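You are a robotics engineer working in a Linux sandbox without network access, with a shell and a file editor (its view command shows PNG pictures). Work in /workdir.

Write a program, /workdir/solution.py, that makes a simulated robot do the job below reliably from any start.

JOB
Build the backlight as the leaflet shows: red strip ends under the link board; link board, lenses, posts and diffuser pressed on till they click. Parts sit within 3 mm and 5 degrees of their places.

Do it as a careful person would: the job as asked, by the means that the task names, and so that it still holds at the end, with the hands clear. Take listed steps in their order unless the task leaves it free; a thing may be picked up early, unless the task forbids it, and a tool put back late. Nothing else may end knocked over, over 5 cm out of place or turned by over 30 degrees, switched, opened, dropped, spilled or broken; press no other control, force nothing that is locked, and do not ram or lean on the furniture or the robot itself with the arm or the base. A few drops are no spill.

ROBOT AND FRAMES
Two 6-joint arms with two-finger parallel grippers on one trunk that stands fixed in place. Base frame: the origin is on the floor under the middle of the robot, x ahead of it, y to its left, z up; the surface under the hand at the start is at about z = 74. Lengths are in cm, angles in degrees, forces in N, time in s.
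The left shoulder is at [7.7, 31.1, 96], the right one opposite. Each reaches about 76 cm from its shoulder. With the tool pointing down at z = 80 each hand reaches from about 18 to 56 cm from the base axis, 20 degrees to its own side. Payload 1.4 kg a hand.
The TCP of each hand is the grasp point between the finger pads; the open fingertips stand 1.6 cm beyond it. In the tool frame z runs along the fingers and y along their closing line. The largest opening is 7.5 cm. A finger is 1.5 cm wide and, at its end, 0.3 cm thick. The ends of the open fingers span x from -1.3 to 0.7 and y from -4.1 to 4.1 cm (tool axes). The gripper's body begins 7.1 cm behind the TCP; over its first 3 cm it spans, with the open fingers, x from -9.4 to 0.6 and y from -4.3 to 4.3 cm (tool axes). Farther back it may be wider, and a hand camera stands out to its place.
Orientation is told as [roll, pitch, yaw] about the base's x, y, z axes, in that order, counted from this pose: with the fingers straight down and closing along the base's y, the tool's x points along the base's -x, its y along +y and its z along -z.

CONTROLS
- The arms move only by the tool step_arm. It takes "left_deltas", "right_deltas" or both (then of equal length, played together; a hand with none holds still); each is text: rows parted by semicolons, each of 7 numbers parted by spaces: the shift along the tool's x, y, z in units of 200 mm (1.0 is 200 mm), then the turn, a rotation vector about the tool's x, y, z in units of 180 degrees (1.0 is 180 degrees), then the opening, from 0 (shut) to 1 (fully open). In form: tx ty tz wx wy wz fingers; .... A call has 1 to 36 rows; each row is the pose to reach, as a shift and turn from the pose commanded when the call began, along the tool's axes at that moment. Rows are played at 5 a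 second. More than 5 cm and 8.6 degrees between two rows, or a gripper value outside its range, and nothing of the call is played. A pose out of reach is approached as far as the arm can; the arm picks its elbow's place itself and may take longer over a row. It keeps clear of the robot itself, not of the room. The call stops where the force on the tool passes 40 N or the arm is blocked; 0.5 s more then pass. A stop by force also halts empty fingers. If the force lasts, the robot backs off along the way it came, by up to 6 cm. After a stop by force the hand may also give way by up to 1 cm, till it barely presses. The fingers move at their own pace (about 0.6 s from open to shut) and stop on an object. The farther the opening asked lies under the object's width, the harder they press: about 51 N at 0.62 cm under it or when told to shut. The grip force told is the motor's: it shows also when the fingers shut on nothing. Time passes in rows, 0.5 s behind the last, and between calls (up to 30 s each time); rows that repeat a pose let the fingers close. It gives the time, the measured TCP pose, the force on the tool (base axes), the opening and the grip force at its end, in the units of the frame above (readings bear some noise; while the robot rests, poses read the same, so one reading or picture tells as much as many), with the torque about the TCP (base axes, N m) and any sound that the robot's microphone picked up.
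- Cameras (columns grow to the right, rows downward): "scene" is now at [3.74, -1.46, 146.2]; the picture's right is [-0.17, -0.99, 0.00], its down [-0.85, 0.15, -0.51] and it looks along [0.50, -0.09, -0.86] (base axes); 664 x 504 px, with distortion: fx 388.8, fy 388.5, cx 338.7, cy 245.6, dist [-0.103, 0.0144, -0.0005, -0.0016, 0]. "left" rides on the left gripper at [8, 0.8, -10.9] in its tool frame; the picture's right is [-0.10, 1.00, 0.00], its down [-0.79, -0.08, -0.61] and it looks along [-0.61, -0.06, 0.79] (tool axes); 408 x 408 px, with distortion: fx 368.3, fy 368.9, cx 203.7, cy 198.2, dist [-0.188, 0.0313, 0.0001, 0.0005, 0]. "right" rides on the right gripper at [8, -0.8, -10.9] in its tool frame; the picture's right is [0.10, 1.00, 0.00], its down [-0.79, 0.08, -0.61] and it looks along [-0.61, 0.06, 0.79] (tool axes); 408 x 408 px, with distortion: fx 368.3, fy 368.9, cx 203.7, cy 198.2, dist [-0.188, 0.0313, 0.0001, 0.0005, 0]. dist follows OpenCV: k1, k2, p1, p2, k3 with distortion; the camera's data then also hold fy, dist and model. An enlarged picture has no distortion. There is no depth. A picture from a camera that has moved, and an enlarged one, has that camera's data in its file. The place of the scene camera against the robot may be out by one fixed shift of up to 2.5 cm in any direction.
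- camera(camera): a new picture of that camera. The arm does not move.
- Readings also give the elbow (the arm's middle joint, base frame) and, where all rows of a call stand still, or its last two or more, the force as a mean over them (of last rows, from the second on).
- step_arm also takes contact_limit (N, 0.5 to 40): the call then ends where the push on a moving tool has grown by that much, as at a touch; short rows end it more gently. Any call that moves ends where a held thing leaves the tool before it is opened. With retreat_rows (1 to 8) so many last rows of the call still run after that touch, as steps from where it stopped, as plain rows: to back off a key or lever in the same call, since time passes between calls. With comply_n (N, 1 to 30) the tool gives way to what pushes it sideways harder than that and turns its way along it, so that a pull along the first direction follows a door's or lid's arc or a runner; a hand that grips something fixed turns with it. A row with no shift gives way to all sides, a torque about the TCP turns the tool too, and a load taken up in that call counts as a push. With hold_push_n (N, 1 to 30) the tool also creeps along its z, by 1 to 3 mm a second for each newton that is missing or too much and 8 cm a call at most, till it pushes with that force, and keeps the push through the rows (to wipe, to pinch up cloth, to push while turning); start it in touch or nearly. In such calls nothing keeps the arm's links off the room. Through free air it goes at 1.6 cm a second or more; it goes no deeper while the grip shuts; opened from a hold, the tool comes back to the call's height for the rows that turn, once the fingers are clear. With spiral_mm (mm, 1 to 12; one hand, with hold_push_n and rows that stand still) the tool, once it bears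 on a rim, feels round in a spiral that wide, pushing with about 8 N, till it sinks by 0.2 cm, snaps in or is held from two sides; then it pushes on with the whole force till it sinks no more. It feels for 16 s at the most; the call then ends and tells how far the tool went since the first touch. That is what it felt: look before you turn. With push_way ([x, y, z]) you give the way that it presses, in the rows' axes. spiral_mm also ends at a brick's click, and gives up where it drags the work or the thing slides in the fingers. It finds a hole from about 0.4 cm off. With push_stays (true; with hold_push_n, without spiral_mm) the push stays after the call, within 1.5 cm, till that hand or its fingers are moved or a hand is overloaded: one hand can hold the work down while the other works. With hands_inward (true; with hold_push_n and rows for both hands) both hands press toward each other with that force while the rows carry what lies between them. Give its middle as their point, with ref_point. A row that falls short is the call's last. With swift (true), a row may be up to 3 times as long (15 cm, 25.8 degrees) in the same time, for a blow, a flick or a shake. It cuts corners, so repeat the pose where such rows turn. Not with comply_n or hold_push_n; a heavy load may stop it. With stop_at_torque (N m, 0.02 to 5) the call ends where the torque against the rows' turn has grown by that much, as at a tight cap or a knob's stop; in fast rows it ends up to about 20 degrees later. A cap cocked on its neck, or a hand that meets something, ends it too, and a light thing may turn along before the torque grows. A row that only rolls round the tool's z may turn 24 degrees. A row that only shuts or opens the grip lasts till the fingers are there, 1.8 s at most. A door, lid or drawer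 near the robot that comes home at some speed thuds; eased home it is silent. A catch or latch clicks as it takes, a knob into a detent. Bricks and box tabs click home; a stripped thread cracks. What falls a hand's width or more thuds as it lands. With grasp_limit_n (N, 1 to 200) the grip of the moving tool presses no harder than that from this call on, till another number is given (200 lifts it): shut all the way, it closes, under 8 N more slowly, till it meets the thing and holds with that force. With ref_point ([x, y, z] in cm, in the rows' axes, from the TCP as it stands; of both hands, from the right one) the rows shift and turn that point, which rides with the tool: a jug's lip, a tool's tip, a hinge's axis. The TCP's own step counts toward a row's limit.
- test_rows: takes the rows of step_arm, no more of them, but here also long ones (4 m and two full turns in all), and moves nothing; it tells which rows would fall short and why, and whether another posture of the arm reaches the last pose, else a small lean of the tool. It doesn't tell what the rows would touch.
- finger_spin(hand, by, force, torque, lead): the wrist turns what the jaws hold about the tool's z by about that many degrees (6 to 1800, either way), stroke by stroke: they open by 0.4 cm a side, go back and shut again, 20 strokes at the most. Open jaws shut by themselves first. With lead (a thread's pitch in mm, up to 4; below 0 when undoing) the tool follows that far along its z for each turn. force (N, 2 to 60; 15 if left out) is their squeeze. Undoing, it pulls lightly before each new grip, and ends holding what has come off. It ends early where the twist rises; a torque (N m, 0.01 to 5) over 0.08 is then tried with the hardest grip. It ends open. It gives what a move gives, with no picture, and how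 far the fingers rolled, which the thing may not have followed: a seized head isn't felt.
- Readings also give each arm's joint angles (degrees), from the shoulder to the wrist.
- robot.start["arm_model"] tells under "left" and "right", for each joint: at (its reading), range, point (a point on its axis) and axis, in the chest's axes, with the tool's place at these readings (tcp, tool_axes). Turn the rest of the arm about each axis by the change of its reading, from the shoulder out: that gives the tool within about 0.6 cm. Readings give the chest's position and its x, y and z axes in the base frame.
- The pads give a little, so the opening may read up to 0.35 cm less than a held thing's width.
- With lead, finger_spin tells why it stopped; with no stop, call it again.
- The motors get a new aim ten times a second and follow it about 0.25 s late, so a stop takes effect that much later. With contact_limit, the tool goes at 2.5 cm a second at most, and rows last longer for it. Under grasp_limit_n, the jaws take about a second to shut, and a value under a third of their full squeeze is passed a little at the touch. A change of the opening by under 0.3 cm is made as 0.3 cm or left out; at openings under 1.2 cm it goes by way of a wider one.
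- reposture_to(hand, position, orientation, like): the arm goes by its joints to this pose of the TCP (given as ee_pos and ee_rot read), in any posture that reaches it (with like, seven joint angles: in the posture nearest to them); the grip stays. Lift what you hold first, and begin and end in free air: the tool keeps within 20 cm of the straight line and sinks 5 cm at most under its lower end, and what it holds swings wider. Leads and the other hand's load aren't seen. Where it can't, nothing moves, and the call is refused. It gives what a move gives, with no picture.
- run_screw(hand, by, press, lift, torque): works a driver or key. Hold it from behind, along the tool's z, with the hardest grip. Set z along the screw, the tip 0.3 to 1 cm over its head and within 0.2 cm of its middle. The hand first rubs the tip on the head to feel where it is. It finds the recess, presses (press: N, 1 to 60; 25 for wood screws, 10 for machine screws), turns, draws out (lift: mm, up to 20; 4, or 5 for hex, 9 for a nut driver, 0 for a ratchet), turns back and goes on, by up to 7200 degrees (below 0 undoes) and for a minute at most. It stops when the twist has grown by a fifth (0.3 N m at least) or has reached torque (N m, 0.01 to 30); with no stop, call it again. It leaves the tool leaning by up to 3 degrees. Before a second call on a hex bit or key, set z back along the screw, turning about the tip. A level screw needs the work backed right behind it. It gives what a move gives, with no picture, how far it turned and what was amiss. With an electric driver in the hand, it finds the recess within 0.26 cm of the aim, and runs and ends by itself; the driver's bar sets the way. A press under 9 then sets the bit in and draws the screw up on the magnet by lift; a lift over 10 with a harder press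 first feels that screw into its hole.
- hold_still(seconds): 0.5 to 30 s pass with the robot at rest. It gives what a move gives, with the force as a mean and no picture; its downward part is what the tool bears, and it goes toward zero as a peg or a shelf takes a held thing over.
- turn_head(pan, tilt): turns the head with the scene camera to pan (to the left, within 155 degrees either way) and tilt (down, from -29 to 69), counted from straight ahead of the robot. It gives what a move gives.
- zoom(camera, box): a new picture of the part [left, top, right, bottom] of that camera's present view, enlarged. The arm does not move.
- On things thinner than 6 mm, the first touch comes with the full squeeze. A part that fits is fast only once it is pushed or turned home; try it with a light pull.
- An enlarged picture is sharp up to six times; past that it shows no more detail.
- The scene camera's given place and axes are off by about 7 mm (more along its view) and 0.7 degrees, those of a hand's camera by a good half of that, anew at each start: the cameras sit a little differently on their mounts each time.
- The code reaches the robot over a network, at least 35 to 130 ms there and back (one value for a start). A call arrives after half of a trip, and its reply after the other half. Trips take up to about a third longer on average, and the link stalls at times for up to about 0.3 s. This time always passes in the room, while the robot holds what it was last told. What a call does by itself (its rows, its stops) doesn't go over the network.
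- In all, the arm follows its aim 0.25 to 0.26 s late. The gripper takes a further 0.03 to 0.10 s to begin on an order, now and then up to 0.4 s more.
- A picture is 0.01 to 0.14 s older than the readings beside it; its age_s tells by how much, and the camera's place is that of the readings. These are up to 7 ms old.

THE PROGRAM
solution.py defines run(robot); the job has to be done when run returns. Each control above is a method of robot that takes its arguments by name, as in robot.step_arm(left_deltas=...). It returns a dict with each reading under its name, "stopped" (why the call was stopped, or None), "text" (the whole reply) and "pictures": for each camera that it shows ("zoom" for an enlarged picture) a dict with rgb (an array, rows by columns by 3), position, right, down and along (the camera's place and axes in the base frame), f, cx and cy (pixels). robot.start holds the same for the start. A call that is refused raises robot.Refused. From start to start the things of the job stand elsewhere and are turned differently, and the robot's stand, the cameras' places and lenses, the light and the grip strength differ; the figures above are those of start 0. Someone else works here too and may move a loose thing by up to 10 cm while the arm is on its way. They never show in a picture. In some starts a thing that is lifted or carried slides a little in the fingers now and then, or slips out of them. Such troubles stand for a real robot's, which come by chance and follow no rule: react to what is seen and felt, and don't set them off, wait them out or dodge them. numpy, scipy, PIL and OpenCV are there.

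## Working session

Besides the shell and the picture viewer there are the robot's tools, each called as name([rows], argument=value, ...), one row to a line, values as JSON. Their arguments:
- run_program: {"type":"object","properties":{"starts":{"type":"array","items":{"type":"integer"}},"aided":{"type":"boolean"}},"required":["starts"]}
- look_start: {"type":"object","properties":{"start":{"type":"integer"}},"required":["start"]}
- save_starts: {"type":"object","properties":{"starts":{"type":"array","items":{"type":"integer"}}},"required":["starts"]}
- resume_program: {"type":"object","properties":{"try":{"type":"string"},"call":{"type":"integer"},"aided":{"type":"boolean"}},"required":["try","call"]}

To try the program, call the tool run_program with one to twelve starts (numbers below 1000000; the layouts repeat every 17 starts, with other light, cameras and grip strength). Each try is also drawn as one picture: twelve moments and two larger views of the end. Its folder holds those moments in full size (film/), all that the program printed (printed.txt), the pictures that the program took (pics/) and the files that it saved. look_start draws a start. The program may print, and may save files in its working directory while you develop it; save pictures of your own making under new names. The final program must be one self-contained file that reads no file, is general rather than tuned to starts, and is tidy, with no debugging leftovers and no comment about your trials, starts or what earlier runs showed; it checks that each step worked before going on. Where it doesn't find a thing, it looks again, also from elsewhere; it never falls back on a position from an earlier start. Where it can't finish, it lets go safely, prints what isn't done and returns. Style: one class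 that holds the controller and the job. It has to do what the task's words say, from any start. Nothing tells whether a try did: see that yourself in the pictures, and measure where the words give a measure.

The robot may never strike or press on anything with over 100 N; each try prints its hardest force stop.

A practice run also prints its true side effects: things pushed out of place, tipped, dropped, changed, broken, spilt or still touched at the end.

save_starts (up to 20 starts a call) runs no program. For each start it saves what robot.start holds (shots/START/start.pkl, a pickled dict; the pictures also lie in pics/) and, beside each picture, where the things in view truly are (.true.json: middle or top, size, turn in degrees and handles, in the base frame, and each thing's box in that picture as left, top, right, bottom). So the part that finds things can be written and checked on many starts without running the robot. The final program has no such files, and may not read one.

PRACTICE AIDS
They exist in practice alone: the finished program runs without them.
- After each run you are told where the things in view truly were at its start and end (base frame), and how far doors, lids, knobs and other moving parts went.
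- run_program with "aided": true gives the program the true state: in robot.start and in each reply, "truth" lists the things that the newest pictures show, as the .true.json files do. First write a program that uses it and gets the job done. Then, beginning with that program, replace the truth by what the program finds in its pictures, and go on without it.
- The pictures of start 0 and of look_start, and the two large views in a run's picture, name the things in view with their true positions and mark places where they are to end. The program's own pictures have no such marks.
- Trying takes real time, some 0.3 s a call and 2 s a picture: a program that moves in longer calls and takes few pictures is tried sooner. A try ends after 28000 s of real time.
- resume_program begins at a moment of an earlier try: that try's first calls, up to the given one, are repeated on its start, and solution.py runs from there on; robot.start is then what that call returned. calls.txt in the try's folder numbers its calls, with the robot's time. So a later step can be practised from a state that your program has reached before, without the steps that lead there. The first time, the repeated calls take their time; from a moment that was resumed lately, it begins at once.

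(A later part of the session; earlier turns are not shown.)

```bash
cd /workdir; cat src/p4_find.py
```

```text
    # ------------------------------------------------------------ finding things

    def loose(self, *kinds):
        return [thing for thing in self.things(*kinds) if thing.parent is None]

    def missing(self, kind):
        return COUNT[kind] - len(self.things(kind))

    def heights(self, *but):
        """A map of how high things stand on the table."""
        heights = self.ground.copy()
        for thing in self.things():
            if thing not in but and thing.parent not in self.arms.values():
                stamp(heights, SHAPES[thing.kind], self.where(thing))
        return heights

    def lens_of(self, picture):
        return self.where(picture.camera) @ picture.turned

    def spot(self, plan, pixels, height):
        """The points at a height that pixels of a plan show."""
        camera = self.lens_of(plan)
        rays = np.insert((pixels - plan.centre) / plan.focal, 2, 1, axis=-1) @ camera[:3, :3].T
        return camera[:3, 3] + rays * (height - camera[2, 3]) / rays[..., 2:]

    def table_spots(self, plan):
        return self.spot(plan, np.dstack(np.meshgrid(*map(np.arange, plan.size))), TABLE)

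    def covered(self, plan, things, swell=0.0, shapes=()):
        """The pixels of a plan that some things, or other shapes, cover."""
        mask, view = np.zeros(plan.size[::-1], np.uint8), inverse(self.lens_of(plan))
        for body, where in [*shapes, *((SHAPES[thing.kind], self.where(thing)) for thing in things)]:
            paint(mask, plan, body, view @ where, swell / plan.cell)
        return mask > 0

    def plan_of(self, pictures, camera, low, high, cell):
        plan = from_above(pictures, self.where(camera), low, high, cell)
        plan.camera = camera
        plan.seen &= ~self.covered(plan, (), 0.1, self.robot_shapes(camera))
        return plan

    def rests(self, plan, kind, pixel, anchor, axes, heights):
        """Guesses at a part, turned about like this, whose anchor point shows at a pixel: kind, pose and spread."""
        body, level = SHAPES[kind], TABLE + 0.5
        for _ in range(2):
            start = pose(self.spot(plan, pixel, level) - axes @ anchor, axes)
            level = carry(settle(body, start, heights), anchor)[2]
        poses = []
        trials = [(0.3 * way, 0) for way in (0 * X, X, -X, Y, -Y)] + [(0, -4), (0, 3)] * (kind == "strip")
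        for shift, balance in trials:
            where = settle(body, shifted(start, shift), heights, balance)
            where = shifted(where, self.spot(plan, pixel, carry(where, anchor)[2]) - carry(where, anchor))
            if all(abs(carry(where, body.corners) - carry(other, body.corners))[:, 2].max() > 0.15 for other in poses):
                poses.append(where)
        reach = np.maximum(abs((body.corners - body.middle) @ axes.T).max(axis=0), 0.9)
        for where in poses:
            slant = np.ptp(body.corners @ (where[2, :3] - axes[2]))
            play = (0.03 if level < TABLE + 0.9 else 0.08) if slant < 0.15 else 0.3 if len(poses) > 1 else 0.08
            aside = 0.3 + 0.2 * max(slant - 0.5, 0)
            yield kind, where, np.r_[aside, aside, play, np.degrees([*(0.6 * play / reach[1::-1]), aside / reach.max()])]

    def posit(self, plan, guess):
        """Enters a guess among the things. The pan is never entered twice: it is moved, with all that sits in it."""
        kind, where, spread = guess
        thing = self.pan if kind == "pan" and self.pan else self.new_thing(kind, where, spread)
        self.reattach(thing, None, where, spread)
        self.tie(thing, plan.camera)
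        return thing

    def adopt(self, plan, guesses, least, enough=0.9):
        """Matches guesses with a plan, and keeps the best if that much of its outline is found."""
        best = None
        for guess in guesses:
            thing = self.posit(plan, guess)
            fit = self.compare(plan, thing)
            if thing is not self.pan:
                self.forget(thing)
            merit = fit.share - 0.004 * fit.surprise if fit and fit.count >= 24 else 0
            merit -= 0.14 * (guess[0] == "lens" and abs(guess[1][2, 2]) < 0.5)    # a lens seldom lies on its side
            self.log("guess", guess[0], guess[1][:3, 3], angle(guess[1][:3, 2], Z), merit)
            if merit > least:
                best, least = guess, merit
            if merit > enough:
                break
        if best is None:
            return None
        thing = self.posit(plan, best)
        self.observe(plan, thing, least=0)
        return thing

    def large_guesses(self, plan, kind, pixel, yaw):
        height = PATTERNS[kind][0]
        if kind in ("pan", "mat", "rack"):
            place = self.spot(plan, pixel, TABLE + height) - height * Z
            for turn in (yaw, yaw + 180) if kind == "pan" else (yaw,):
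                yield kind, pose(place, spin(turn * Z)), np.array([0.6, 0.6, 0.02, 0.08, 0.08, 2])
            return
        heights = self.heights(*self.loose("lens", "post"))
        for roll in (0, 90, -90, 180) if kind == "board" else (0,):
            yield from self.rests(plan, kind, pixel, height * Z, spin(yaw * Z) @ spin(roll * Y), heights)

    def find_large(self, plan, kind):
        """Looks for one more thing of a kind by its pattern of colours."""
        known = self.loose(kind) + [seat.thing for seat in self.seats if seat.thing]
        free = plan.seen & (table_top(plan)[1] if kind == "pan" else ~self.covered(plan, known, 0.2))
        masks = {name: mask & free for name, mask in colours(plan.rgb).items()}
        masks["wood"] = cv2.morphologyEx(np.uint8(masks["wood"]), cv2.MORPH_TOPHAT, disc(2.5 / plan.cell))    # bars only
        for score, pixel, yaw in pattern_peaks(masks, plan.seen, plan.cell, PATTERNS[kind][1], 4, 6):
            self.log("peak", kind, score)
            if score > 0.2:
                guesses = self.large_guesses(plan, kind, pixel, yaw)
                thing = self.adopt(plan, guesses, 0.55 if kind == "rack" else 0.6, 0.9 + (kind == "pan"))
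                if thing:
                    return thing
        return None

    def small_guesses(self, plan, blot, heights):
        """Ways in which a lens or a post may lie at a pale blot, the likeliest first."""
        sizes, ways = np.linalg.eigh(np.cov(blot.T))
        yaw = heading(ways[:, 1] * (1, -1))
        posts = [("post", yaw, 90), ("post", yaw + 180, 90), ("post", 0, 0)]
        lenses = [("lens", 0, 0), ("lens", 0, 180), ("lens", yaw + 90, 90), ("lens", yaw - 90, 90)]
        for kind, turn, tilt in lenses + posts if sizes[1] < 1.9 * sizes[0] else posts + lenses:
            if self.missing(kind) > -2:
                axes = spin(turn * Z) @ spin(tilt * Y)
                yield from self.rests(plan, kind, blot.mean(axis=0), SHAPES[kind].middle, axes, heights)

    def pale_spots(self, plan):
        """The pixels of a plan that may show a lens or a post which is not on the list."""
        red, _, blue = cv2.split(cv2.GaussianBlur(plan.rgb, (0, 0), 0.08 / plan.cell))
        free = plan.seen & ~self.covered(plan, self.things("board", "lens", "post") + self.loose("strip"), 0.2)
        square, bright = np.ones((int(2.6 / plan.cell) | 1,) * 2, np.uint8), free & (red > 115)
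        pale = cv2.morphologyEx(red, cv2.MORPH_TOPHAT, square) > 45
        strips, sheet = (self.covered(plan, self.things(kind), 0.2) for kind in ("strip", "diffuser"))
        floor = self.covered(plan, (), 0, [(PAN_MOUTH, self.where(self.pan))]) & free & ~strips
        if floor.any():
            pale[floor] = blue[floor] > 1.13 * np.percentile(blue[floor], 65)
        for white in (strips & bright, sheet & bright):    # on a white part a lens shows by its tint, a post by its shade
            if white.any():
                tint = blue[white] / red[white]
                pale[white] = tint > 1.09 * np.median(tint)
        if self.oriented and self.missing("post") > 0:
            pale |= sheet & (cv2.morphologyEx(red, cv2.MORPH_BLACKHAT, square) > 14)
        pale &= bright & colours(plan.rgb)["plain"] & ~height_at(self.beyond, self.table_spots(plan))
        pale = cv2.morphologyEx(pale.astype(np.uint8), cv2.MORPH_OPEN, disc(0.3 / plan.cell))
        return cv2.morphologyEx(pale, cv2.MORPH_CLOSE, disc(1 / plan.cell))

    def find_small(self, plan):
        """Looks for lenses and posts among the pale blots of a plan."""
        pale, scale = self.pale_spots(plan), 1 / plan.cell
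        heights = cv2.morphologyEx(self.heights(*self.things("lens", "post")), cv2.MORPH_OPEN, np.ones((5, 5), np.uint8))
        for _ in range(25):
            _, density, _, peak = cv2.minMaxLoc(cv2.GaussianBlur(pale.astype(np.float32), (0, 0), 0.5 * scale))
            if density < 0.55:
                break
            near = cv2.circle(np.zeros_like(pale), peak, int(2 * scale), 1, -1) & pale
            labels = cv2.connectedComponents(near)[1]
            blot = np.argwhere(labels == labels[peak[::-1]] if labels[peak[::-1]] else near)[:, ::-1]
            self.log("blot", density, len(blot) / scale ** 2)
            thing = self.adopt(plan, self.small_guesses(plan, blot, heights), 0.66) if len(blot) < 8 * scale ** 2 else None
            pale[self.covered(plan, [thing] if thing else (), 0.2)] = 0
            cv2.circle(pale, peak, int(0.9 * scale), 0, -1)

    def chart(self, plan):
        """Maps the bare table, what lies beyond it, and the tall things behind the parts."""
        blue, table = table_top(plan)
        other = plan.seen & ~blue & ~self.covered(plan, self.things(), 0.5, [(PAN_MOUTH, self.where(self.pan))])
        other = cv2.morphologyEx(other.astype(np.uint8), cv2.MORPH_OPEN, disc(2.5 / plan.cell))
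        other = cv2.morphologyEx(other, cv2.MORPH_CLOSE, np.ones((int(4 / plan.cell) | 1,) * 2, np.uint8)) > 0
        spots = self.table_spots(plan)
        tall = other & ((spots[..., 0] > 52) | (spots[..., 1] > 46))
        floor = cv2.dilate(np.uint8(colours(plan.rgb)["light"] & plan.seen & ~table), disc(1 / plan.cell)) > 0
        cells = np.dstack([*(MAP_CORNER[:, None, None] + CELL * np.indices(MAP_SIZE)), np.full(MAP_SIZE, TABLE)])
        pixels = np.clip(project(plan, carry(inverse(self.lens_of(plan)), cells)), 0, plan.size - 1).astype(int)
        self.bare, self.beyond, tall = (mask[pixels[..., 1], pixels[..., 0]]
                                        for mask in (table & ~other, tall | floor | (spots[..., 0] > FARTHEST), tall))
        self.ground = np.float32(TABLE + 20 * tall)

    def overview(self):
        """A plan of the whole table from the scene camera, with the hands out of the way."""
        self.park_both()
        tiles = [prepare(self.call("zoom", camera="scene", box=tile)["pictures"]["zoom"]) for tile in TILES]
        self.head = self.head or self.new_thing("camera", tiles[0].told, [1.2] * 3 + [0.5] * 3)
        return self.plan_of(tiles, self.head, (14, -78), (84, 66), 0.1)

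    def find_pan(self, plan):
        """Makes sure of the pan's place. Tells whether it is new."""
        if self.pan and self.observe(plan, self.pan, (0.05, 0.05, 0, 0, 0, 0.2), least=0.72) is not False:
            return False
        before = self.pan.local if self.pan else None
        pan = self.find_large(plan, "pan")
        if not pan and before is None:
            raise RuntimeError("the pan is not in view")
        if not pan:
            self.posit(plan, ("pan", before, (0.3, 0.3, 0.02, 0.08, 0.08, 1)))
        self.pan = pan or self.pan
        return before is None or norm(twist_to(self.pan.local, before)[:2]) > 0.3

    def survey(self):
        """Brings the list of things in line with what the scene camera shows. Tells whether the pan has moved."""
        plan = self.overview()
        moved = self.find_pan(plan)
        for thing in self.loose():
            if thing is not self.pan and self.observe(plan, thing, least=0.8) is False:
                self.forget(thing)
        for kind in ("mat", "rack", "diffuser", "strip", "board"):
            while self.missing(kind) and self.find_large(plan, kind):
                pass
        if not self.holder():
            self.chart(plan)
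        self.find_small(plan)
        self.up_to_date = True
        return moved

    def viewpoint(self, arm, target, turn):
        """The easiest tool pose, rolled by a turn, from which a hand's camera looks at a point."""
        tools, costs = [], []
        for lean, side, distance in itertools.product(range(-30, 41, 10), (-20, 0, 20), (23, 28, 34)):
            axes = spin(heading(target - shoulder(arm.hand)) * Z) @ spin(-lean * Y) @ spin(side * X) @ spin(turn * Z) @ DOWN
            tools.append(pose(target - axes @ (distance * SIGHT + arm.mount[:3, 3]), axes))
            costs.append(distance / 4 + (angle(axes @ SIGHT, -Z) / 25) ** 2)
        tools, points = np.array(tools), hand_points(FULL_OPENING)
        costs += self.effort(arm, tools)
        costs[(overreach(tools, points, 2) > 0) | (clearance(self.ground, tools, points) < 7)] = np.inf
        return tools[costs.argmin()] if np.isfinite(costs.min()) else None

    def rummage(self, arm, picture, target):
        """Looks for parts that are not on the list in a picture of a hand's camera."""
        plan = self.plan_of([picture], arm.camera, target[:2] - 16, target[:2] + 16, 0.07)
        for kind in ("rack", "diffuser", "strip", "board"):
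            if self.missing(kind):
                self.find_large(plan, kind)
        self.find_small(plan)

    def peer(self, target, turn, thing=None):
        """Looks at a spot with the nearer hand's camera; a thing that is said to lie there is found anew."""
        arm = self.arms["left" if target[1] > 0 else "right"]
        tool = self.viewpoint(arm, target, turn)
        if tool is not None:
            arm.opening = FULL_OPENING
            self.go(arm, tool)
            picture = self.snap(arm)
            if thing:
                self.forget(thing)
            self.take_in(picture)
            self.rummage(arm, picture, target)

    def search(self, kind):
        """Looks over the table with the hands' cameras for a part that the scene camera does not show."""
        spots = [self.where(thing)[:3, 3] for thing in self.things("rack") * (kind == "strip") + [self.pan]]
        spots += [np.array([x, y, TABLE]) for x in (24, 42, 58) for y in (-45, -25, -5, 15, 35)]
        for target, turn in itertools.product(spots, (-70, 70)):
            if not self.loose(kind):
                self.peer(target, turn)

    def calibrate(self, arm):
        """Learns an arm's errors from views of its own fingers and of the pan. Tells whether the pan was seen."""
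        seen = 0
        for turn, opening in ((-60, 7.5), (60, 2), (0, 4.5)):
            tool = self.viewpoint(arm, self.where(self.pan)[:3, 3], turn)
            if tool is not None:
                arm.opening = opening
                self.go(arm, tool)
                picture = self.snap(arm)
                for finger in range(2):
                    body, where = self.fingers(arm)[finger]
                    self.observe(picture, arm, body=body, where=where)
                if self.observe(picture, self.pan):
                    seen += 1
                    self.take_in(picture, self.pan)
        return seen > 1

    def log(self, *words):
        pass
```

```bash
cd /workdir; cat src/p3_base.py
```

```text
# ---------------------------------------------------------------- the robot

FULL_OPENING = 7.5
# A joint truly stands off its reading by an offset, by flex under weight, by backlash, and by a drifting rest.
JOINT_ERROR_MEAN = np.array([[0] * 6, [0, 0.05, 0.05, 0.38, 0.2, 0], [0.13, 0.04, 0, 0.02, 0.05, 0.06], [0] * 6])
JOINT_ERROR_SPREAD = np.array([[0.7, 0.7, 0.9, 1.7, 1.4, 2.0], [0.01, 0.03, 0.08, 0.2, 0.5, 0.3],
                               [0.06, 0.03, 0.03, 0.04, 0.05, 0.06], [0.08, 0.06, 0.06, 0.12, 0.12, 0.15]])
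BASE_SPREAD = np.array([0.9, 0.4, 0.5, 0.2, 0.6, 0.1])
# Doubts, as spreads of a pose: of a loose part that is not quite where it was, and of a held one.
ASTRAY = np.array([0.6, 0.6, 0.25, 6, 6, 10])
CREPT, SLID = np.array([0.03, 0.01, 0.03, 0.2, 0.6, 0.2]), np.array([0.35, 0.03, 0.35, 2, 10, 2])
PLAY = np.array([0.05, 0.025, 0, 0, 0, 0.1])    # of a strip on its pins, and of the lenses on it
DETOUR, DRAG = 8, 5.0    # cost of setting a part down on its way; length of a drag
PARKED = {"left": pose((26, 43, 100), DOWN), "right": pose((18, -55, 100), spin(-60 * Z) @ DOWN)}
ASIDE = {"left": np.array([38, 30, 92.0]), "right": np.array([36, -50, 92.0])}    # where a hand waits with a part
CLEAR_SPOT = np.array([38.0, 0.0, 0.0])    # a path that would meet a tall thing is bent toward this spot
CRUISE, APPROACH = TABLE + 6, 4.6          # lowest height on the way across; height of the first look over a goal
FARTHEST = 81.0                            # no hand gets to a part that lies farther ahead
STRETCHED = 32                             # angle of the elbow under which the arm follows badly
HOVER = 0.55                               # height over its entry at which a part is lined up
SIGHT = np.array([-0.45, 0.0, 0.89])       # tool axes: where a hand camera sees well, just ahead of the fingers
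TILES = [[u, v, u + 224, v + 170] for v in (100, 250) for u in (30, 235, 440)]    # of the scene camera's view


class Backlight:
    """Controller and job. One Kalman filter holds the errors of arms and cameras and the poses of all parts."""

    def __init__(self, robot):
        self.robot = robot
        self.reply = robot.start
        self.clicks = 0
        self.covariance = np.zeros((0, 0))
        self.nodes, self.numbers = [], itertools.count()
        self.head = self.pan = None
        self.ground = np.full(MAP_SIZE, TABLE, np.float32)
        self.bare, self.beyond = np.zeros((2, *MAP_SIZE), bool)
        self.arms = {hand: self.new_arm(hand) for hand in SIDE}
        self.seats = seats()
        self.setbacks, self.mishaps, self.detour = [], 0, DETOUR
        self.rolls = itertools.cycle((0, 70, -70))
        self.up_to_date = self.oriented = self.closed = False

    def note(self, text):
        print(f"{self.reply['time_s']:4.0f} s  {text}")

    def call(self, control, **arguments):
        """Calls a control of the robot, keeps its readings and listens for clicks."""
        try:
            reply = getattr(self.robot, control)(**arguments)
        except self.robot.Refused as refusal:
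            raise RuntimeError(f"{control} was refused: {refusal}") from refusal
        heard = str(reply.get("heard"))
        self.clicks += ("snap" in heard or "click" in heard) - ("pop" in heard)
        if "left_ee_pos" in reply:
            self.reply = reply
        return reply

    def attempt(self, step, *arguments):
        """Tries a step and notes what goes wrong in it. Tells whether it went through."""
        try:
            step(*arguments)
        except RuntimeError as mishap:
            self.note(mishap)
            return False
        return True

    # ------------------------------------------------------------ what is known

    def new_node(self, kind, covariance, **fields):
        old, size = len(self.covariance), len(covariance)
        self.covariance = np.pad(self.covariance, (0, size))
        self.covariance[old:, old:] = covariance
        node = Record(number=next(self.numbers), kind=kind, slots=np.arange(old, old + size), **fields)
        self.nodes.append(node)
        return node

    def new_thing(self, kind, local, spread, parent=None):
        return self.new_node(kind, np.diag(np.square(spread)), local=local, parent=parent)

    def new_arm(self, hand):
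        tool = self.read_tool(hand)
        joints = solve_joints(hand, tool)
        base = self.new_thing("base", pose(shoulder(hand)), BASE_SPREAD)
        arm = self.new_node("arm", np.diag(JOINT_ERROR_SPREAD.ravel() ** 2), hand=hand, parent=base, joints=joints,
                            aim=joints, aim_known=True, errors=JOINT_ERROR_MEAN.copy(), slack=np.zeros(6),
                            trail=TRAIL.copy(), opening=FULL_OPENING, grasp=None)
        arm.lens = prepare(self.robot.start["pictures"][hand])
        arm.mount = inverse(tool) @ arm.lens.told
        arm.camera = self.new_thing("camera", arm.mount, [0.3] * 3 + [0.35] * 3, arm)
        return arm

    def forget(self, node):
        keep = np.setdiff1d(np.arange(len(self.covariance)), node.slots)
        self.covariance = self.covariance[np.ix_(keep, keep)]
        self.nodes.remove(node)
        for other in self.nodes:
            other.slots = np.searchsorted(keep, other.slots)

    def loosen(self, node, spread):
        self.covariance[node.slots, node.slots] += np.square(spread)

    def reattach(self, thing, parent, where, spread):
        """Gives a thing a new parent and a pose (in the base frame) that owes nothing to earlier pictures."""
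        thing.parent, thing.local = parent, inverse(self.where(parent)) @ where
        self.covariance[thing.slots, :] = self.covariance[:, thing.slots] = 0
        self.loosen(thing, spread)

    def tie(self, thing, witness):
        """A thing on the table whose place was told by a camera or a hand shares that one's error."""
        point = thing.local[:3, 3]
        sight = point - self.where(witness)[:3, 3] if witness.kind == "camera" else Z
        rows = self.sensitivity(witness, point)
        rows[:3] -= np.outer(sight / sight[2], rows[2])
        rows[3:5] = 0
        shared = rows @ self.covariance
        self.covariance[thing.slots, :] += shared
        self.covariance[:, thing.slots] += shared.T
        self.covariance[np.ix_(thing.slots, thing.slots)] += shared @ rows.T

    def error_terms(self, arm, joints):
        return np.array([np.ones(6), weight_torques(arm.hand, joints), arm.slack, np.ones(6)])

    def joint_errors(self, arm, joints):
        return (arm.errors * self.error_terms(arm, joints)).sum(axis=0)

    def footing(self, arm):
        """Takes the arm's nominal poses to true ones."""
        return arm.parent.local @ pose(-shoulder(arm.hand))

    def true_joints(self, arm, tools):
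        return solve_joints(arm.hand, inverse(self.footing(arm)) @ tools)

    def motor_joints(self, arm, tool):
        """The joint readings at which the tool truly has this pose."""
        joints = self.true_joints(arm, tool)
        return joints - self.joint_errors(arm, joints)

    def where(self, node):
        if node is None:
            return np.eye(4)
        if node.kind == "arm":
            return self.footing(node) @ forward(node.hand, node.joints + self.joint_errors(node, node.joints))
        return self.where(node.parent) @ node.local

    def sensitivity(self, node, point):
        """How a node moves, as a twist about a point, with each unknown of the filter."""
        rows = np.zeros((6, len(self.covariance)))
        while node is not None:
            if node.kind == "arm":
                points, axes, _ = linkage(node.hand, node.joints + self.joint_errors(node, node.joints))
                columns = twist_columns(axes, carry(self.footing(node), points), point)
                rows[:, node.slots] = np.hstack([columns * term for term in self.error_terms(node, node.joints)])
            else:
                axes = self.where(node.parent)[:3, :3]
                rows[:3, node.slots[:3]] = axes
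                rows[:, node.slots[3:]] = twist_columns(axes.T, self.where(node)[:3, 3], point)
            node = node.parent
        return rows

    def absorb(self, fit):
        self.loosen(fit.node, fit.doubt)
        gain = self.covariance @ fit.sensitivity.T @ np.linalg.inv(np.eye(6) + fit.information @ fit.spread)
        change = gain @ fit.pull
        self.covariance -= gain @ fit.information @ fit.sensitivity @ self.covariance
        self.covariance = (self.covariance + self.covariance.T) / 2
        for node in self.nodes:
            own = change[node.slots]
            if node.kind == "arm":
                node.errors += own.reshape(4, 6)
                continue
            if node.kind in ROUND:    # a turn about its own axis can't be seen
                own[3:] -= node.local[:3, 2] * (own[3:] @ node.local[:3, 2])
            node.local = nudged(node.local, own)

    # ------------------------------------------------------------ looking

    def things(self, *kinds):
        return [node for node in self.nodes if node.kind in (kinds or SHAPES)]

    def fingers(self, arm, nearer=0.0):
        half = self.reply[arm.hand + "_width"] / 2 - nearer
        return [(FINGERS[side], self.where(arm) @ pose(side * half * Y)) for side in (1, -1)]

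    def robot_shapes(self, camera):
        """The shapes of the robot that may hide something from a camera."""
        found = [(PLATE, np.eye(4))]
        if camera is not self.head:
            return found + self.fingers(camera.parent, 0.04) + [(PALM, self.where(camera.parent))]
        for arm in self.arms.values():
            points = carry(self.footing(arm), linkage(arm.hand, arm.joints)[0])
            found += [(limb, pose(a, swing(Z, b - a))) for limb, a, b in zip(LIMBS, points[1:], points[2:])]
            found += self.fingers(arm) + [(GRIPPER, self.where(arm))]
        return found

    def screens(self, picture, node):
        """The shapes that may stand between the camera and a thing."""
        eye, found = self.where(picture.camera)[:3, 3], self.robot_shapes(picture.camera)
        sight = unit(self.where(node)[:3, 3] - eye)
        for thing in self.things():
            body, where = SHAPES[thing.kind], self.where(thing)
            if thing is not node and norm(np.cross(where[:3, 3] - eye, sight)) < body.radius + SHAPES[node.kind].radius:
                found.append((body, where))
        return found

    def compare(self, picture, node, doubt=0, body=None, where=None):
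        """Matches a node with a picture; doubt is a spread added to its own for this search."""
        finger = body is not None
        body, where = (body, where) if finger else (SHAPES[node.kind], self.where(node))
        camera = self.where(picture.camera) @ picture.turned
        if not inside(picture, project(picture, carry(inverse(camera) @ where, body.edges[::5, :3]))).any():
            return None
        rows = self.sensitivity(node, where[:3, 3]) - self.sensitivity(picture.camera, where[:3, 3])
        doubt = np.zeros(len(node.slots)) + doubt
        own = rows[:, node.slots] * doubt
        spread = rows @ self.covariance @ rows.T + own @ own.T + np.diag([0.015] * 3 + [0.06] * 3) ** 2
        fit = match(picture, camera, body, where, spread, [] if finger else self.screens(picture, node))
        if fit:
            fit.node, fit.doubt, fit.sensitivity, fit.spread = node, doubt, rows, spread
            plausible = {"lens": right_way_up, "strip": right_way_round}.get(node.kind)
            if plausible and node.parent is None and not plausible(picture, camera, nudged(where, fit.twist)):
                fit.share *= 0.6
            if node.kind == "board":    # its shaded sides seldom show
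                fit.share *= 1.15
        return fit

    def observe(self, picture, node, doubt=0, least=0.62, **finger):
        """Takes in what a picture shows of a node. Tells whether it is there, or None where it is out of sight."""
        fit = self.compare(picture, node, doubt, **finger)
        if not fit or fit.count < 24:
            return None
        if fit.share < least or fit.surprise > 30:
            return False
        self.absorb(fit)
        return True

    def snap(self, arm, point=None, half=95):
        """A picture of a hand's camera: its whole view, or enlarged round a point."""
        if point is None:
            picture = self.call("camera", camera=arm.hand)["pictures"][arm.hand]
        else:
            pixel = project(arm.lens, carry(inverse(self.where(arm.camera)), point))
            pixel = np.clip(pixel, half, arm.lens.size - 1 - half).astype(int).tolist()
            box_ = [middle + side * half for side in (-1, 1) for middle in pixel]
            picture = self.call("zoom", camera=arm.hand, box=box_)["pictures"]["zoom"]
        picture = prepare(picture)
        picture.camera, picture.turned = arm.camera, np.eye(4)
        return picture

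    def take_in(self, picture, but=None):
        """Observes the things in a picture, the large ones first, and drops small ones that are plainly not there."""
        for thing in sorted(self.things(), key=lambda thing: (thing is not self.pan, -SHAPES[thing.kind].radius)):
            if thing is not but and self.observe(picture, thing) is False and thing.kind in ROUND and not thing.parent:
                if self.observe(picture, thing, ASTRAY, least=0.7) is False:
                    self.forget(thing)
                    self.up_to_date &= self.missing(thing.kind) <= 0

    def look_at(self, arm, thing, point=None, half=95):
        """Takes in a new picture, with one thing last. Tells whether that one is there, or None."""
        picture = self.snap(arm, point, half)
        self.take_in(picture, thing)
        return picture, self.observe(picture, thing)

    # ------------------------------------------------------------ moving

    def read_tool(self, hand):
        turn = Rotation.from_euler("xyz", self.reply[hand + "_ee_rot"], degrees=True).as_matrix()
        return pose(self.reply[hand + "_ee_pos"], turn @ DOWN)

    def track(self, arm, joints):
        """Takes new joint readings: backlash is taken up, and the drifting errors lose their memory."""
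        change = joints - arm.joints
        arm.joints, arm.slack = joints, np.clip(arm.slack - change / 0.2, -1, 1)
        kept = np.exp(-np.minimum(abs(change), 0.5) / 3 - norm(change) / 40)
        slots = arm.slots[-6:]
        arm.errors[-1] *= kept
        self.covariance[slots, :] *= kept[:, None]
        self.covariance[:, slots] *= kept
        self.covariance[slots, slots] += (1 - kept ** 2) * JOINT_ERROR_SPREAD[-1] ** 2

    def play(self, arm, path):
        """Plays joint aims, one to a row."""
        for first in range(0, len(path), 36):
            rows, back = path[first:first + 36], inverse(forward(arm.hand, arm.aim))
            steps = [back @ forward(arm.hand, joints) for joints in rows]
            numbers = [(*step[:3, 3] / 20, *spin_of(step) / 180, arm.opening / FULL_OPENING) for step in steps]
            text = ";".join(" ".join(f"{number:.6f}" for number in row) for row in numbers)
            reply = self.call("step_arm", **{arm.hand + "_deltas": text})
            joints = solve_joints(arm.hand, self.read_tool(arm.hand))
            if len(rows) > 1:
                self.track(arm, joints - rows[-1] + rows[-2])
            self.track(arm, joints)
            arm.aim = rows[-1]
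            if reply["stopped"]:    # both arms then aim at where they are
                for each in self.arms.values():
                    each.aim, each.aim_known = each.joints, False
                raise RuntimeError(f"the {arm.hand} arm stopped: {reply['stopped']}")
            short = re.search(r"out of reach[^\n]*?rows? (\d+)", reply["text"])
            if short:    # that row was the last one played
                arm.aim, arm.aim_known = rows[int(short[1]) - 1], False
                raise RuntimeError(f"a pose is out of the {arm.hand} arm's reach")

    def rows_along(self, arm, corners, pace=1.0):
        """Rows along a line of joint aims, easing in and out."""
        corners = np.array([arm.aim, *corners])
        tools = [forward(arm.hand, joints) for joints in corners]
        lengths = [max(norm(b[:3, 3] - a[:3, 3]) / 4.2, norm(spin_of(inverse(a) @ b)) / 7.4, abs(step).max() / 9, 1e-6)
                   for a, b, step in zip(tools, tools[1:], np.diff(corners, axis=0))]
        along = np.r_[0, np.cumsum(lengths)] / pace
        count = int(np.ceil(along[-1] + min(2, 3 * along[-1])))
        speeds = np.minimum(1, 0.35 * np.minimum(np.arange(count) + 1, count - np.arange(count)))
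        while speeds.sum() < along[-1] and count > 1:
            speeds = np.insert(speeds, len(speeds) // 2, 1)
        marks = np.cumsum(speeds) / speeds.sum() * along[-1]
        return list(np.array([np.interp(marks, along, column) for column in corners.T]).T)

    def lag(self, arm):
        return norm(twist_to(forward(arm.hand, arm.aim), forward(arm.hand, arm.joints))[:3])

    def drawn_in(self, arm, tool):
        """A pose in free air, brought a little nearer to the shoulder if it would stretch the arm."""
        back = unit((shoulder(arm.hand) - tool[:3, 3]) * (1, 1, 0))
        tools = np.array([shifted(tool, length * back) for length in np.arange(0, 3, 0.1)])
        return tools[np.minimum(self.true_joints(arm, tools)[:, 2], STRETCHED).argmax()]

    def reach(self, arm, goal, via=(), pace=1.0, free=True):
        """Brings the joint readings to a goal, aiming past it by what each joint trails."""
        before, last_leg = arm.joints, goal - (via[-1] if len(via) else arm.joints)
        way = (last_leg > 0).astype(int)
        ahead = arm.trail[way, range(6)]
        aim = np.where(abs(last_leg) > 0.04, goal + np.sign(last_leg) * ahead, goal if len(via) else arm.aim)
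        rows = self.rows_along(arm, np.clip([*via, aim], JOINT_LOW + 0.3, JOINT_HIGH - 0.3), pace)
        self.play(arm, rows + rows[-1:])
        if free and (abs(arm.aim - arm.joints).max() > 4 or self.lag(arm) > 2.4 or goal[2] < STRETCHED + 6):
            self.play(arm, rows[-1:] * 14)    # a nearly stretched arm comes to rest late
            if self.lag(arm) > 2.8:
                arm.aim, arm.aim_known = arm.joints, False
                raise RuntimeError(f"the {arm.hand} arm does not follow its aim")
        if free and not len(via):
            slid = (arm.joints - before) * np.sign(last_leg) > 0.08
            surplus = np.clip((arm.aim - arm.joints) * np.sign(last_leg), -0.3, TRAIL[0] + 0.7) - ahead
            arm.trail[way, range(6)] += np.where(slid, 0.3 * surplus, 0.6 * np.maximum(surplus, 0) * (abs(last_leg) > 0.04))

    def glide(self, arm, tool, pace=0.6, free=True):
        """A straight move of the tool to a true pose; a free one gives way to the robot's plate."""
        start, points = self.where(arm), self.bulk(arm)
        twist = twist_to(tool, start)
        tools = np.array([nudged(start, twist * part) for part in np.linspace(0, 1, 13)])
        if free and overreach(tools[1:], points).max() > 0.3:
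            tools = skirting(tools, points)
        else:
            tools = tools[::12 // min(int(norm(twist[:3]) / 3) + 1, 4)]
        *via, goal = (self.motor_joints(arm, step) for step in tools[1:])
        self.reach(arm, goal, via, pace, free)

    def bulk(self, arm):
        """Points round a hand and what it holds, in the tool's frame."""
        if not arm.grasp:
            return hand_points(arm.opening)
        thing = arm.grasp.thing
        return np.vstack([hand_points(arm.grasp.width), carry(thing.local, SHAPES[thing.kind].points)])

    def travel(self, arm, tool):
        """Up, across and down to a true pose, round the robot's plate and the tall things."""
        self.attempt(self.regain_aim, arm)
        points = self.bulk(arm)
        tool = self.drawn_in(arm, shifted(tool, overreach(tool, points, LEEWAY) * X))
        start, goal = self.true_joints(arm, np.array([self.where(arm), tool]))
        count = int(abs(goal - start).max() / 6) + 1
        step = twist_to(tool, self.where(arm))
        if norm(step * (1, 1, 0, 0.2, 0.2, 0.2)) < 2:
            return self.glide(arm, tool) if norm(step) > 0.01 else None
        tools = self.footing(arm) @ [forward(arm.hand, joints) for joints in np.linspace(start, goal, count + 1)]
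        tools[:, 2, 3] = np.linspace(tools[0, 2, 3], tools[-1, 2, 3], count + 1)
        lifts = np.maximum(CRUISE - carry_each(tools, points)[..., 2].min(axis=1), 0)
        tools[:, 2, 3] += lifts
        ways, bends = unit((CLEAR_SPOT - tools[:, :3, 3]) * (1, 0.5, 0)), np.zeros(count + 1)
        for _ in range(14):
            bends[1:-1] += (clearance(self.ground, shifted(tools, ways * bends[:, None]), points) < 0)[1:-1]
        bends[1:-1] = np.max([bends[1:-1] + 1.5 * (bends[1:-1] > 0), bends[:-2] - 1, bends[2:] - 1], axis=0)
        tools = skirting(shifted(tools, ways * bends[:, None]), points, 2)
        via = [self.motor_joints(arm, self.drawn_in(arm, step)) for step in tools]
        return self.reach(arm, self.motor_joints(arm, tool), via[int(lifts[0] < 0.3):len(via) - int(lifts[-1] < 0.3)])

    def park(self, arm):
        """Takes a hand out of the way of the other one and of the scene camera."""
        now, goal = self.where(arm), PARKED[arm.hand]
        if arm.grasp:
            turn = heading(ASIDE[arm.hand] - shoulder(arm.hand)) - SIDE[arm.hand] * arm.joints[0]
            goal = pose(ASIDE[arm.hand], spin(turn * Z) @ now[:3, :3])
        if norm(goal[:3, 3] - now[:3, 3]) > 4:
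            self.travel(arm, goal)

    def park_both(self):
        for arm in self.arms.values():
            self.park(arm)

    def go(self, arm, tool):
        """Travels to a true pose, with the other hand out of the way."""
        for other in self.arms.values():
            if other is not arm:
                self.park(other)
        self.travel(arm, tool)

    def regain_aim(self, arm):
        """After a stop the robot's own aim is unknown; a move by joints, in free air, sets it anew."""
        if not arm.aim_known:
            joints = np.clip(arm.joints, JOINT_LOW + 2, JOINT_HIGH - 2)
            tool = self.drawn_in(arm, shifted(forward(arm.hand, joints), 0.5 * Z))
            tool = shifted(tool, overreach(tool, self.bulk(arm), 2) * X)
            turn = Rotation.from_matrix(tool[:3, :3] @ DOWN).as_euler("xyz", degrees=True)
            self.call("reposture_to", hand=arm.hand, position=tool[:3, 3].tolist(), orientation=turn.tolist(),
                      like=list(self.reply[arm.hand + "_joint angles"]))
            arm.aim, arm.aim_known = solve_joints(arm.hand, tool), True
            self.track(arm, solve_joints(arm.hand, self.read_tool(arm.hand)))

    def grip(self, arm, opening, rows=4):
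        arm.opening = float(np.clip(opening, 0, FULL_OPENING))
        self.play(arm, [arm.aim] * rows)
        return self.reply[arm.hand + "_width"]

    def levers(self, arm, point):
        points, axes, _ = linkage(arm.hand, arm.joints + self.joint_errors(arm, arm.joints))
        return twist_columns(axes, carry(self.footing(arm), points), point)

    def trim(self, arm, point, miss, drop=0.0):
        """Takes out a small level miss of a point by the wrist alone, while the shoulder may lower it."""
        levers = self.levers(arm, point)
        rows = levers[[0, 1, 5], 3:] * [[1], [1], [0.1]]
        change = np.linalg.solve(rows.T @ rows + 1e-4 * np.eye(3), rows.T @ (miss[0], miss[1], 0.1 * miss[5]))
        self.reach(arm, arm.joints + np.r_[0, -drop / levers[2, 1], 0, change], pace=0.4 if drop else 1, free=not drop)

    def lowered(self, arm, where, drop):
        """Where a pose that rides with the hand gets to when the shoulder alone lowers it."""
        lever = self.levers(arm, where[:3, 3])[:, 1]
        return nudged(where, -drop * lever / lever[2])

    def loaded(self, arm, force):
        return bends(arm.hand, arm.joints + self.joint_errors(arm, arm.joints), force)

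    def push(self, arm, force, rows=3):
        path = self.rows_along(arm, [arm.joints + self.loaded(arm, force)], 0.5)
        self.play(arm, path + path[-1:] * rows)
```

```bash
cd /workdir; cat src/p5_plan.py src/p7_job.py
```

```text
    # ------------------------------------------------------------ planning

    def holder(self):
        return next((arm for arm in self.arms.values() if arm.grasp), None)

    def site(self, seat):
        """Where a part belongs; a lens follows its strip."""
        frame = self.where(seat.bearer.thing) @ inverse(seat.bearer.local) if seat.bearer else self.where(self.pan)
        return frame @ seat.local

    def effort(self, arm, tools):
        return strain(arm.hand, self.true_joints(arm, tools), tools)

    def visit_costs(self, arm, tools, heights=None, points=None):
        """The cost of coming down to each tool pose: infinite where the hand can't, or would meet something."""
        costs = self.effort(arm, tools)
        index = np.flatnonzero(np.isfinite(costs))
        barred = joint_margin(self.true_joints(arm, shifted(tools[index], APPROACH * Z))) < 0.5
        near = tools[index, 0, 3] < PLATE_FRONT + 17
        low, close, above = (overreach(shifted(tools[index[near]], rise * Z), hand_points(2.5)) for rise in (-0.3, 1.5, APPROACH))
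        costs[index[near]] += above
        barred[near] |= low + close > 0
        if heights is not None:
            overlap = -clearance(heights, tools[index], points)
            costs[index] += 30 * np.maximum(overlap - 0.05, 0)
            barred |= overlap > 0.25
        costs[index[barred]] = np.inf
        for failed in self.setbacks:
            apart, alike = norm(tools[:, :3, 3] - failed[:3, 3]), (tools[:, :3, :3] * failed[:3, :3]).sum(axis=1)
            costs += 3 * (apart < 9) * (alike[:, 1] ** 2 > 0.9) + 3 * (apart < 2) * (alike[:, 2] > 0.98)
        return costs

    def picks(self, thing, where):
        """The grasps that the arms can reach on a part that lies like this."""
        heights = self.heights(thing)
        found, options = grasps(thing.kind, where, heights), []
        for arm in self.arms.values() if found else ():
            costs = self.visit_costs(arm, where @ np.array([grasp.hold for grasp in found]))
            options += [Record(**vars(grasp), arm=arm, thing=thing, heights=heights, effort=grasp.cost + cost, failed=False)
                        for grasp, cost in zip(found, costs) if np.isfinite(cost)]
        return options

    def candidates(self, kind):
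        """The grasps on the loose parts of a kind; parts that lie in the pan come first."""
        options = {False: [], True: []}
        for thing in self.loose(kind):
            in_pan = (abs(carry(inverse(self.where(self.pan)), self.where(thing)[:3, 3])[:2]) < (14, 9)).all()
            options[in_pan] += self.picks(thing, self.where(thing))
        return options[True] or options[False]

    def easiest_press(self, arm, tools, costs, force):
        """Adds the cost of pressing to the costs of those tool poses that may be the best, and tells which one is."""
        least = np.inf
        for k in np.argsort(costs):
            if costs[k] < least:
                costs[k] += cramp(arm.hand, tools[k], force)
                least = min(least, costs[k])
        return costs.argmin()

    def seat_plan(self, grasp, seat):
        """The cost of taking a part to its seat with a grasp, and the best of the part's turns there."""
        ways = SYMMETRY[seat.kind]
        tools = self.site(seat) @ ways @ grasp.hold
        points = np.vstack([hand_points(grasp.width + 0.5, grasp.width), SIGHT_LINE])
        costs = 1.5 * self.visit_costs(grasp.arm, tools, grasp.heights, points)
        costs += (np.maximum(angle(tools[:, :3, 2], -Z) - 30, 0) / 3) ** 2    # a steep lean spoils fine moves
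        costs += 30 * (seat.kind == "board" and abs(grasp.hold[1, 3]) > 2.5)    # pressed at one end, it jams
        best = self.easiest_press(grasp.arm, tools, costs, PUSH[seat.kind])
        return costs[best], ways[best]

    def free_places(self, seat, heights):
        """Places where a part may be left on its way to a seat, with a cost for each."""
        heights = np.where(self.bare, heights, TABLE + 20)
        edges = cv2.morphologyEx(heights, cv2.MORPH_GRADIENT, np.ones((3, 3), np.uint8)) > 0.2
        room, inland = (cv2.distanceTransform(np.uint8(mask), cv2.DIST_L2, 3) * CELL for mask in (~edges, self.bare))
        spots = MAP_CORNER + 10 * CELL * np.argwhere(self.bare[::10, ::10])
        goal = carry(self.where(self.pan), seat.local[:3, 3])
        next_hand = min(SIDE, key=lambda hand: norm(shoulder(hand) - goal))
        costs = ((norm(spots - shoulder(next_hand)[:2]) - 38) / 9) ** 2 + np.maximum(30 - spots[:, 0], 0)
        costs += 10 / np.clip(height_at(room, spots), 1, 6) if seat.kind in ROUND else 1
        costs += np.maximum(4 - height_at(inland, spots) / 2, 0)
        best = np.argsort(costs)[:800]
        places = shifted(np.tile(turns(30), (len(best), 1, 1)), np.repeat(np.c_[spots[best], 0 * best], 12, axis=0))
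        places[:, 2, 3] = beds(seat.kind, places, heights)
        safe = np.isfinite(places[:, 2, 3])
        costs = np.repeat(costs[best], 12) + 5 * (places[:, 2, 3] > TABLE + 2)
        return Record(poses=places[safe], costs=costs[safe])

    def rest_plans(self, grasp, places, limit=np.inf):
        """Ways to set a part down from a grasp, so that it stands better or lies nearer; the best first."""
        options = []
        for poise in poises(grasp.thing.kind, grasp.hold, grasp.width + 0.8)[:6]:
            if poise.cost > limit:
                break
            tools, rests = places.poses @ poise.tool, places.poses @ poise.rest
            best = np.argsort(places.costs + self.visit_costs(grasp.arm, tools))[:150]
            costs = self.visit_costs(grasp.arm, tools[best], grasp.heights, hand_points(grasp.width + 0.8))
            options += [Record(tool=tools[k], rest=rests[k], flips=poise.flips, cost=cost + poise.cost + places.costs[k])
                        for k, cost in zip(best, costs) if np.isfinite(cost)]
        return sorted(options, key=lambda option: option.cost)

    def best_grasp(self, options, seat, by_stages=True):
        """The grasp that gets a part to a seat most easily, at once or by way of a resting place."""
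        best, least, places = None, np.inf, {}
        options = sorted(options, key=lambda grasp: grasp.effort)
        for grasp in options:
            if grasp.effort < least:
                grasp.total = grasp.effort + self.seat_plan(grasp, seat)[0]
                best, least = (grasp, grasp.total) if grasp.total < least else (best, least)
        for grasp in options if by_stages else ():
            ahead = grasp.effort + self.detour
            if ahead < least:
                key = grasp.thing.number
                places[key] = places.get(key) or self.free_places(seat, grasp.heights)
                plans = self.rest_plans(grasp, places[key], least - ahead)
                if plans and ahead + plans[0].cost < least:
                    best = grasp
                    grasp.total = least = ahead + plans[0].cost
        return best

    def best_rest(self, grasp, seat):
        """The way to set a held part down from which it gets on best, or None."""
        tried = []
        for plan in self.rest_plans(grasp, self.free_places(seat, grasp.heights)):
            if all(norm(twist_to(plan.rest, other.rest) * (1, 1, 1, 0.1, 0.1, 0.06)) > 3.5 for other in tried):
                onward = self.best_grasp(self.picks(grasp.thing, plan.rest), seat, plan.flips > 0)
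                plan.total = plan.cost + (onward.total if onward else 100)
                tried.append(plan)
            if len(tried) >= (4 if any(other.total < 100 for other in tried) else 10):
                break
        return min(tried, key=lambda plan: plan.total, default=None)

    def drag_plans(self, thing):
        """Ways to slide a part with the closed fingertips to where it can be pinched."""
        body, where, points = SHAPES[thing.kind], self.where(thing), hand_points(0)
        heights, all_heights, middle = self.heights(thing), self.heights(), carry(where, body.middle)
        for degrees in range(0, 360, 30):
            way = spin(degrees * Z) @ X
            path = np.array([shifted(where, way * length) for length in np.linspace(0.5, DRAG, 10)])
            if clearance(heights, path, body.points).min() < -0.15 or not height_at(self.bare, middle + DRAG * way):
                continue
            onward = min((grasp.effort for grasp in self.picks(thing, path[-1])), default=np.inf)
            rear = min(((middle - carry(where, body.corners)) @ way).max(), 5)
            for arm in self.arms.values() if np.isfinite(onward) else ():
                tools, costs = [], []
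                for lean, roll, back in itertools.product(range(-30, 67, 6), range(-90, 91, 45), (1.1, 0.5, 0.1, -0.3)):
                    axes = spin(heading(middle - shoulder(arm.hand)) * Z) @ spin(-lean * Y) @ spin(roll * Z) @ DOWN
                    tip = axes @ points[(points[:24] @ axes[2]).argmin()]
                    tools.append(pose(middle - (rear + back) * way - tip, axes))
                    costs.append(onward - 8 * back)
                tools = np.array(tools)
                tools[:, 2, 3] -= np.minimum(clearance(all_heights, tools, points), clearance(heights, tools, points) - 0.25)
                costs += self.visit_costs(arm, tools) + self.visit_costs(arm, shifted(tools, DRAG * way), heights, points)
                costs[clearance(all_heights, shifted(tools, way), points) > 0.1] = np.inf
                if np.isfinite(costs.min()):
                    yield Record(arm=arm, thing=thing, way=way, cost=costs.min(), hold=inverse(where) @ tools[costs.argmin()])

    # ------------------------------------------------------------ the job

    def get_bearings(self):
        """Finds the things, and learns how arms and cameras truly stand."""
        self.call("turn_head", pan=float(self.robot.start["head pan, tilt"][0]), tilt=58)
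        self.survey()
        for _ in range(3):
            seen = [self.calibrate(arm) for arm in self.arms.values()]
            if not self.survey() and all(seen):
                break
            for arm in self.arms.values():
                self.loosen(arm, JOINT_ERROR_SPREAD.ravel())
                self.loosen(arm.parent, BASE_SPREAD)
        self.oriented = True

    def recover(self):
        """After a mishap: frees the hands from the work, and notes a part that has been lost."""
        afresh = self.mishaps % 4 == 3    # when mishaps mount up, nothing is taken on trust
        for arm in self.arms.values():
            width = self.reply[arm.hand + "_width"]
            if arm.grasp and width < arm.grasp.width - 0.5:
                self.forget(arm.grasp.thing)
                arm.grasp, self.up_to_date = None, False
            if not arm.grasp and arm.opening < width + 0.3:
                self.grip(arm, width + 0.8)
            low = carry(self.where(arm), self.bulk(arm))[:, 2].min()
            if low < TABLE + 4.2:
                self.lift(arm, TABLE + 4.8 - low)
            arm.aim_known &= self.lag(arm) < 1.6 and not afresh
        self.up_to_date &= not afresh

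    def advance(self, seat):
        """Does the next thing that brings a part nearer to a seat."""
        if not self.up_to_date:
            self.survey()
        arm = self.holder()
        if arm:
            grasp = arm.grasp
            grasp.heights = self.heights()
            cost, turn = self.seat_plan(grasp, seat)
            cost += 100 * grasp.failed
            plan = self.best_rest(grasp, seat) if cost > self.detour else None
            self.log("holding", cost, plan and (plan.cost, plan.total, plan.flips, plan.rest[:3, 3]))
            if plan and plan.total + self.detour - DETOUR / 2 < cost:
                return self.put_down(arm, plan)
            return self.install(arm, seat, turn) if np.isfinite(cost) else self.unload()
        if not self.loose(seat.kind):
            self.survey()
            self.search(seat.kind)
            self.mishaps += 4 * (not self.loose(seat.kind))
        grasp = self.best_grasp(self.candidates(seat.kind), seat)
        if grasp:
            self.log("pick", seat.kind, grasp.arm.hand, self.where(grasp.thing)[:3, 3], grasp.effort, grasp.total, grasp.width,
                     grasp.hold[:3, 3], angle((self.where(grasp.thing) @ grasp.hold)[:3, 2], -Z), grasp.thin)
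            return self.pick(grasp)
        plans = [plan for thing in self.loose(seat.kind) for plan in self.drag_plans(thing)]
        if plans:
            return self.drag(min(plans, key=lambda plan: plan.cost))
        for thing in self.loose(seat.kind)[:1]:
            self.peer(self.where(thing)[:3, 3], next(self.rolls), thing)
        raise RuntimeError(f"no {seat.kind} can be reached")

    def persist(self, what, done, step, *arguments):
        """Repeats a step, through some mishaps, till something is done."""
        self.setbacks, self.mishaps, self.detour = [], 0, DETOUR
        for _ in range(40):
            if not self.attempt(step, *arguments):
                self.mishaps += 1
                self.attempt(self.recover)
            if done():
                return
            if self.mishaps > 13:
                break
        raise RuntimeError(f"gave up on {what}")

    def fill(self, seat):
        self.persist(f"a {seat.kind}", lambda: seat.thing, self.advance, seat)

    def inspect(self):
        """Makes sure that the parts put in so far are on their places, before the next one covers them."""
        self.survey()
        picture = self.view_of_pan()
        self.observe(picture, self.pan)
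        self.log("inspect", [(seat.kind[0], *(lambda f: (round(f.share, 2), f.count, round(f.surprise)) if f else ())(self.compare(picture, seat.thing))) for seat in self.seats if seat.thing])
        least = 0.7 if self.next_seat().kind == "board" else 0.4
        for seat in self.seats:
            if seat.thing and self.observe(picture, seat.thing, least=least) is False:
                self.note(f"a {seat.kind} has left its place")
                self.forget(seat.thing)
                seat.thing, self.up_to_date = None, False

    def close_cover(self):
        """Presses the diffuser home: in its middle, else along its frame."""
        self.park_both()
        self.check_seat(self.seats[-1], self.view_of_pan())
        self.closed = any(self.press_on(spot) for spot in COVER_SPOTS)
        if not self.closed:
            raise RuntimeError("the diffuser did not click")

    def next_seat(self):
        return next((seat for seat in self.seats if not seat.thing), None)

    def assemble(self):
        self.persist("finding the things", lambda: self.oriented, self.get_bearings)
        for _ in range(len(self.seats) + 8):
            if self.next_seat() and self.next_seat().kind in ("board", "diffuser"):
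                self.attempt(self.inspect)
            if self.next_seat():
                self.fill(self.next_seat())
            elif not self.attempt(self.close_cover):
                self.recover()
            if self.closed:
                return

    def unload(self):
        """Lays a part that is still in a hand on a free place, as it hangs in the fingers."""
        arm = self.holder()
        if arm:
            thing, heights = arm.grasp.thing, self.heights()
            places = self.free_places(next(seat for seat in self.seats if seat.kind == thing.kind), heights)
            hanging = self.where(thing)[:3, :3]
            lengthwise = spin(-heading(hanging[:, int(thing.kind == "board")]) * Z) @ hanging
            tools = np.array([*(places.poses @ pose(axes=lengthwise) @ inverse(thing.local)), self.where(arm)])
            tools[:, 2, 3] -= clearance(heights, tools, self.bulk(arm))
            tool = tools[(self.visit_costs(arm, tools) + np.r_[places.costs, 100]).argmin()]
            self.go(arm, shifted(tool, APPROACH * Z))
            self.glide(arm, tool, free=False)
            self.let_go(arm, 1.2)
            self.forget(thing)
            self.up_to_date = False
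            self.lift(arm)

    def build(self):
        self.attempt(self.assemble)
        for step in (self.recover, self.unload, self.recover, self.park_both):
            self.attempt(step)
        undone = [seat.kind for seat in self.seats if not seat.thing] + ["the diffuser's click"] * (not self.closed)
        self.note("not done: " + ", ".join(undone) if undone else "the backlight is built")


def run(robot):
    Backlight(robot).build()
```

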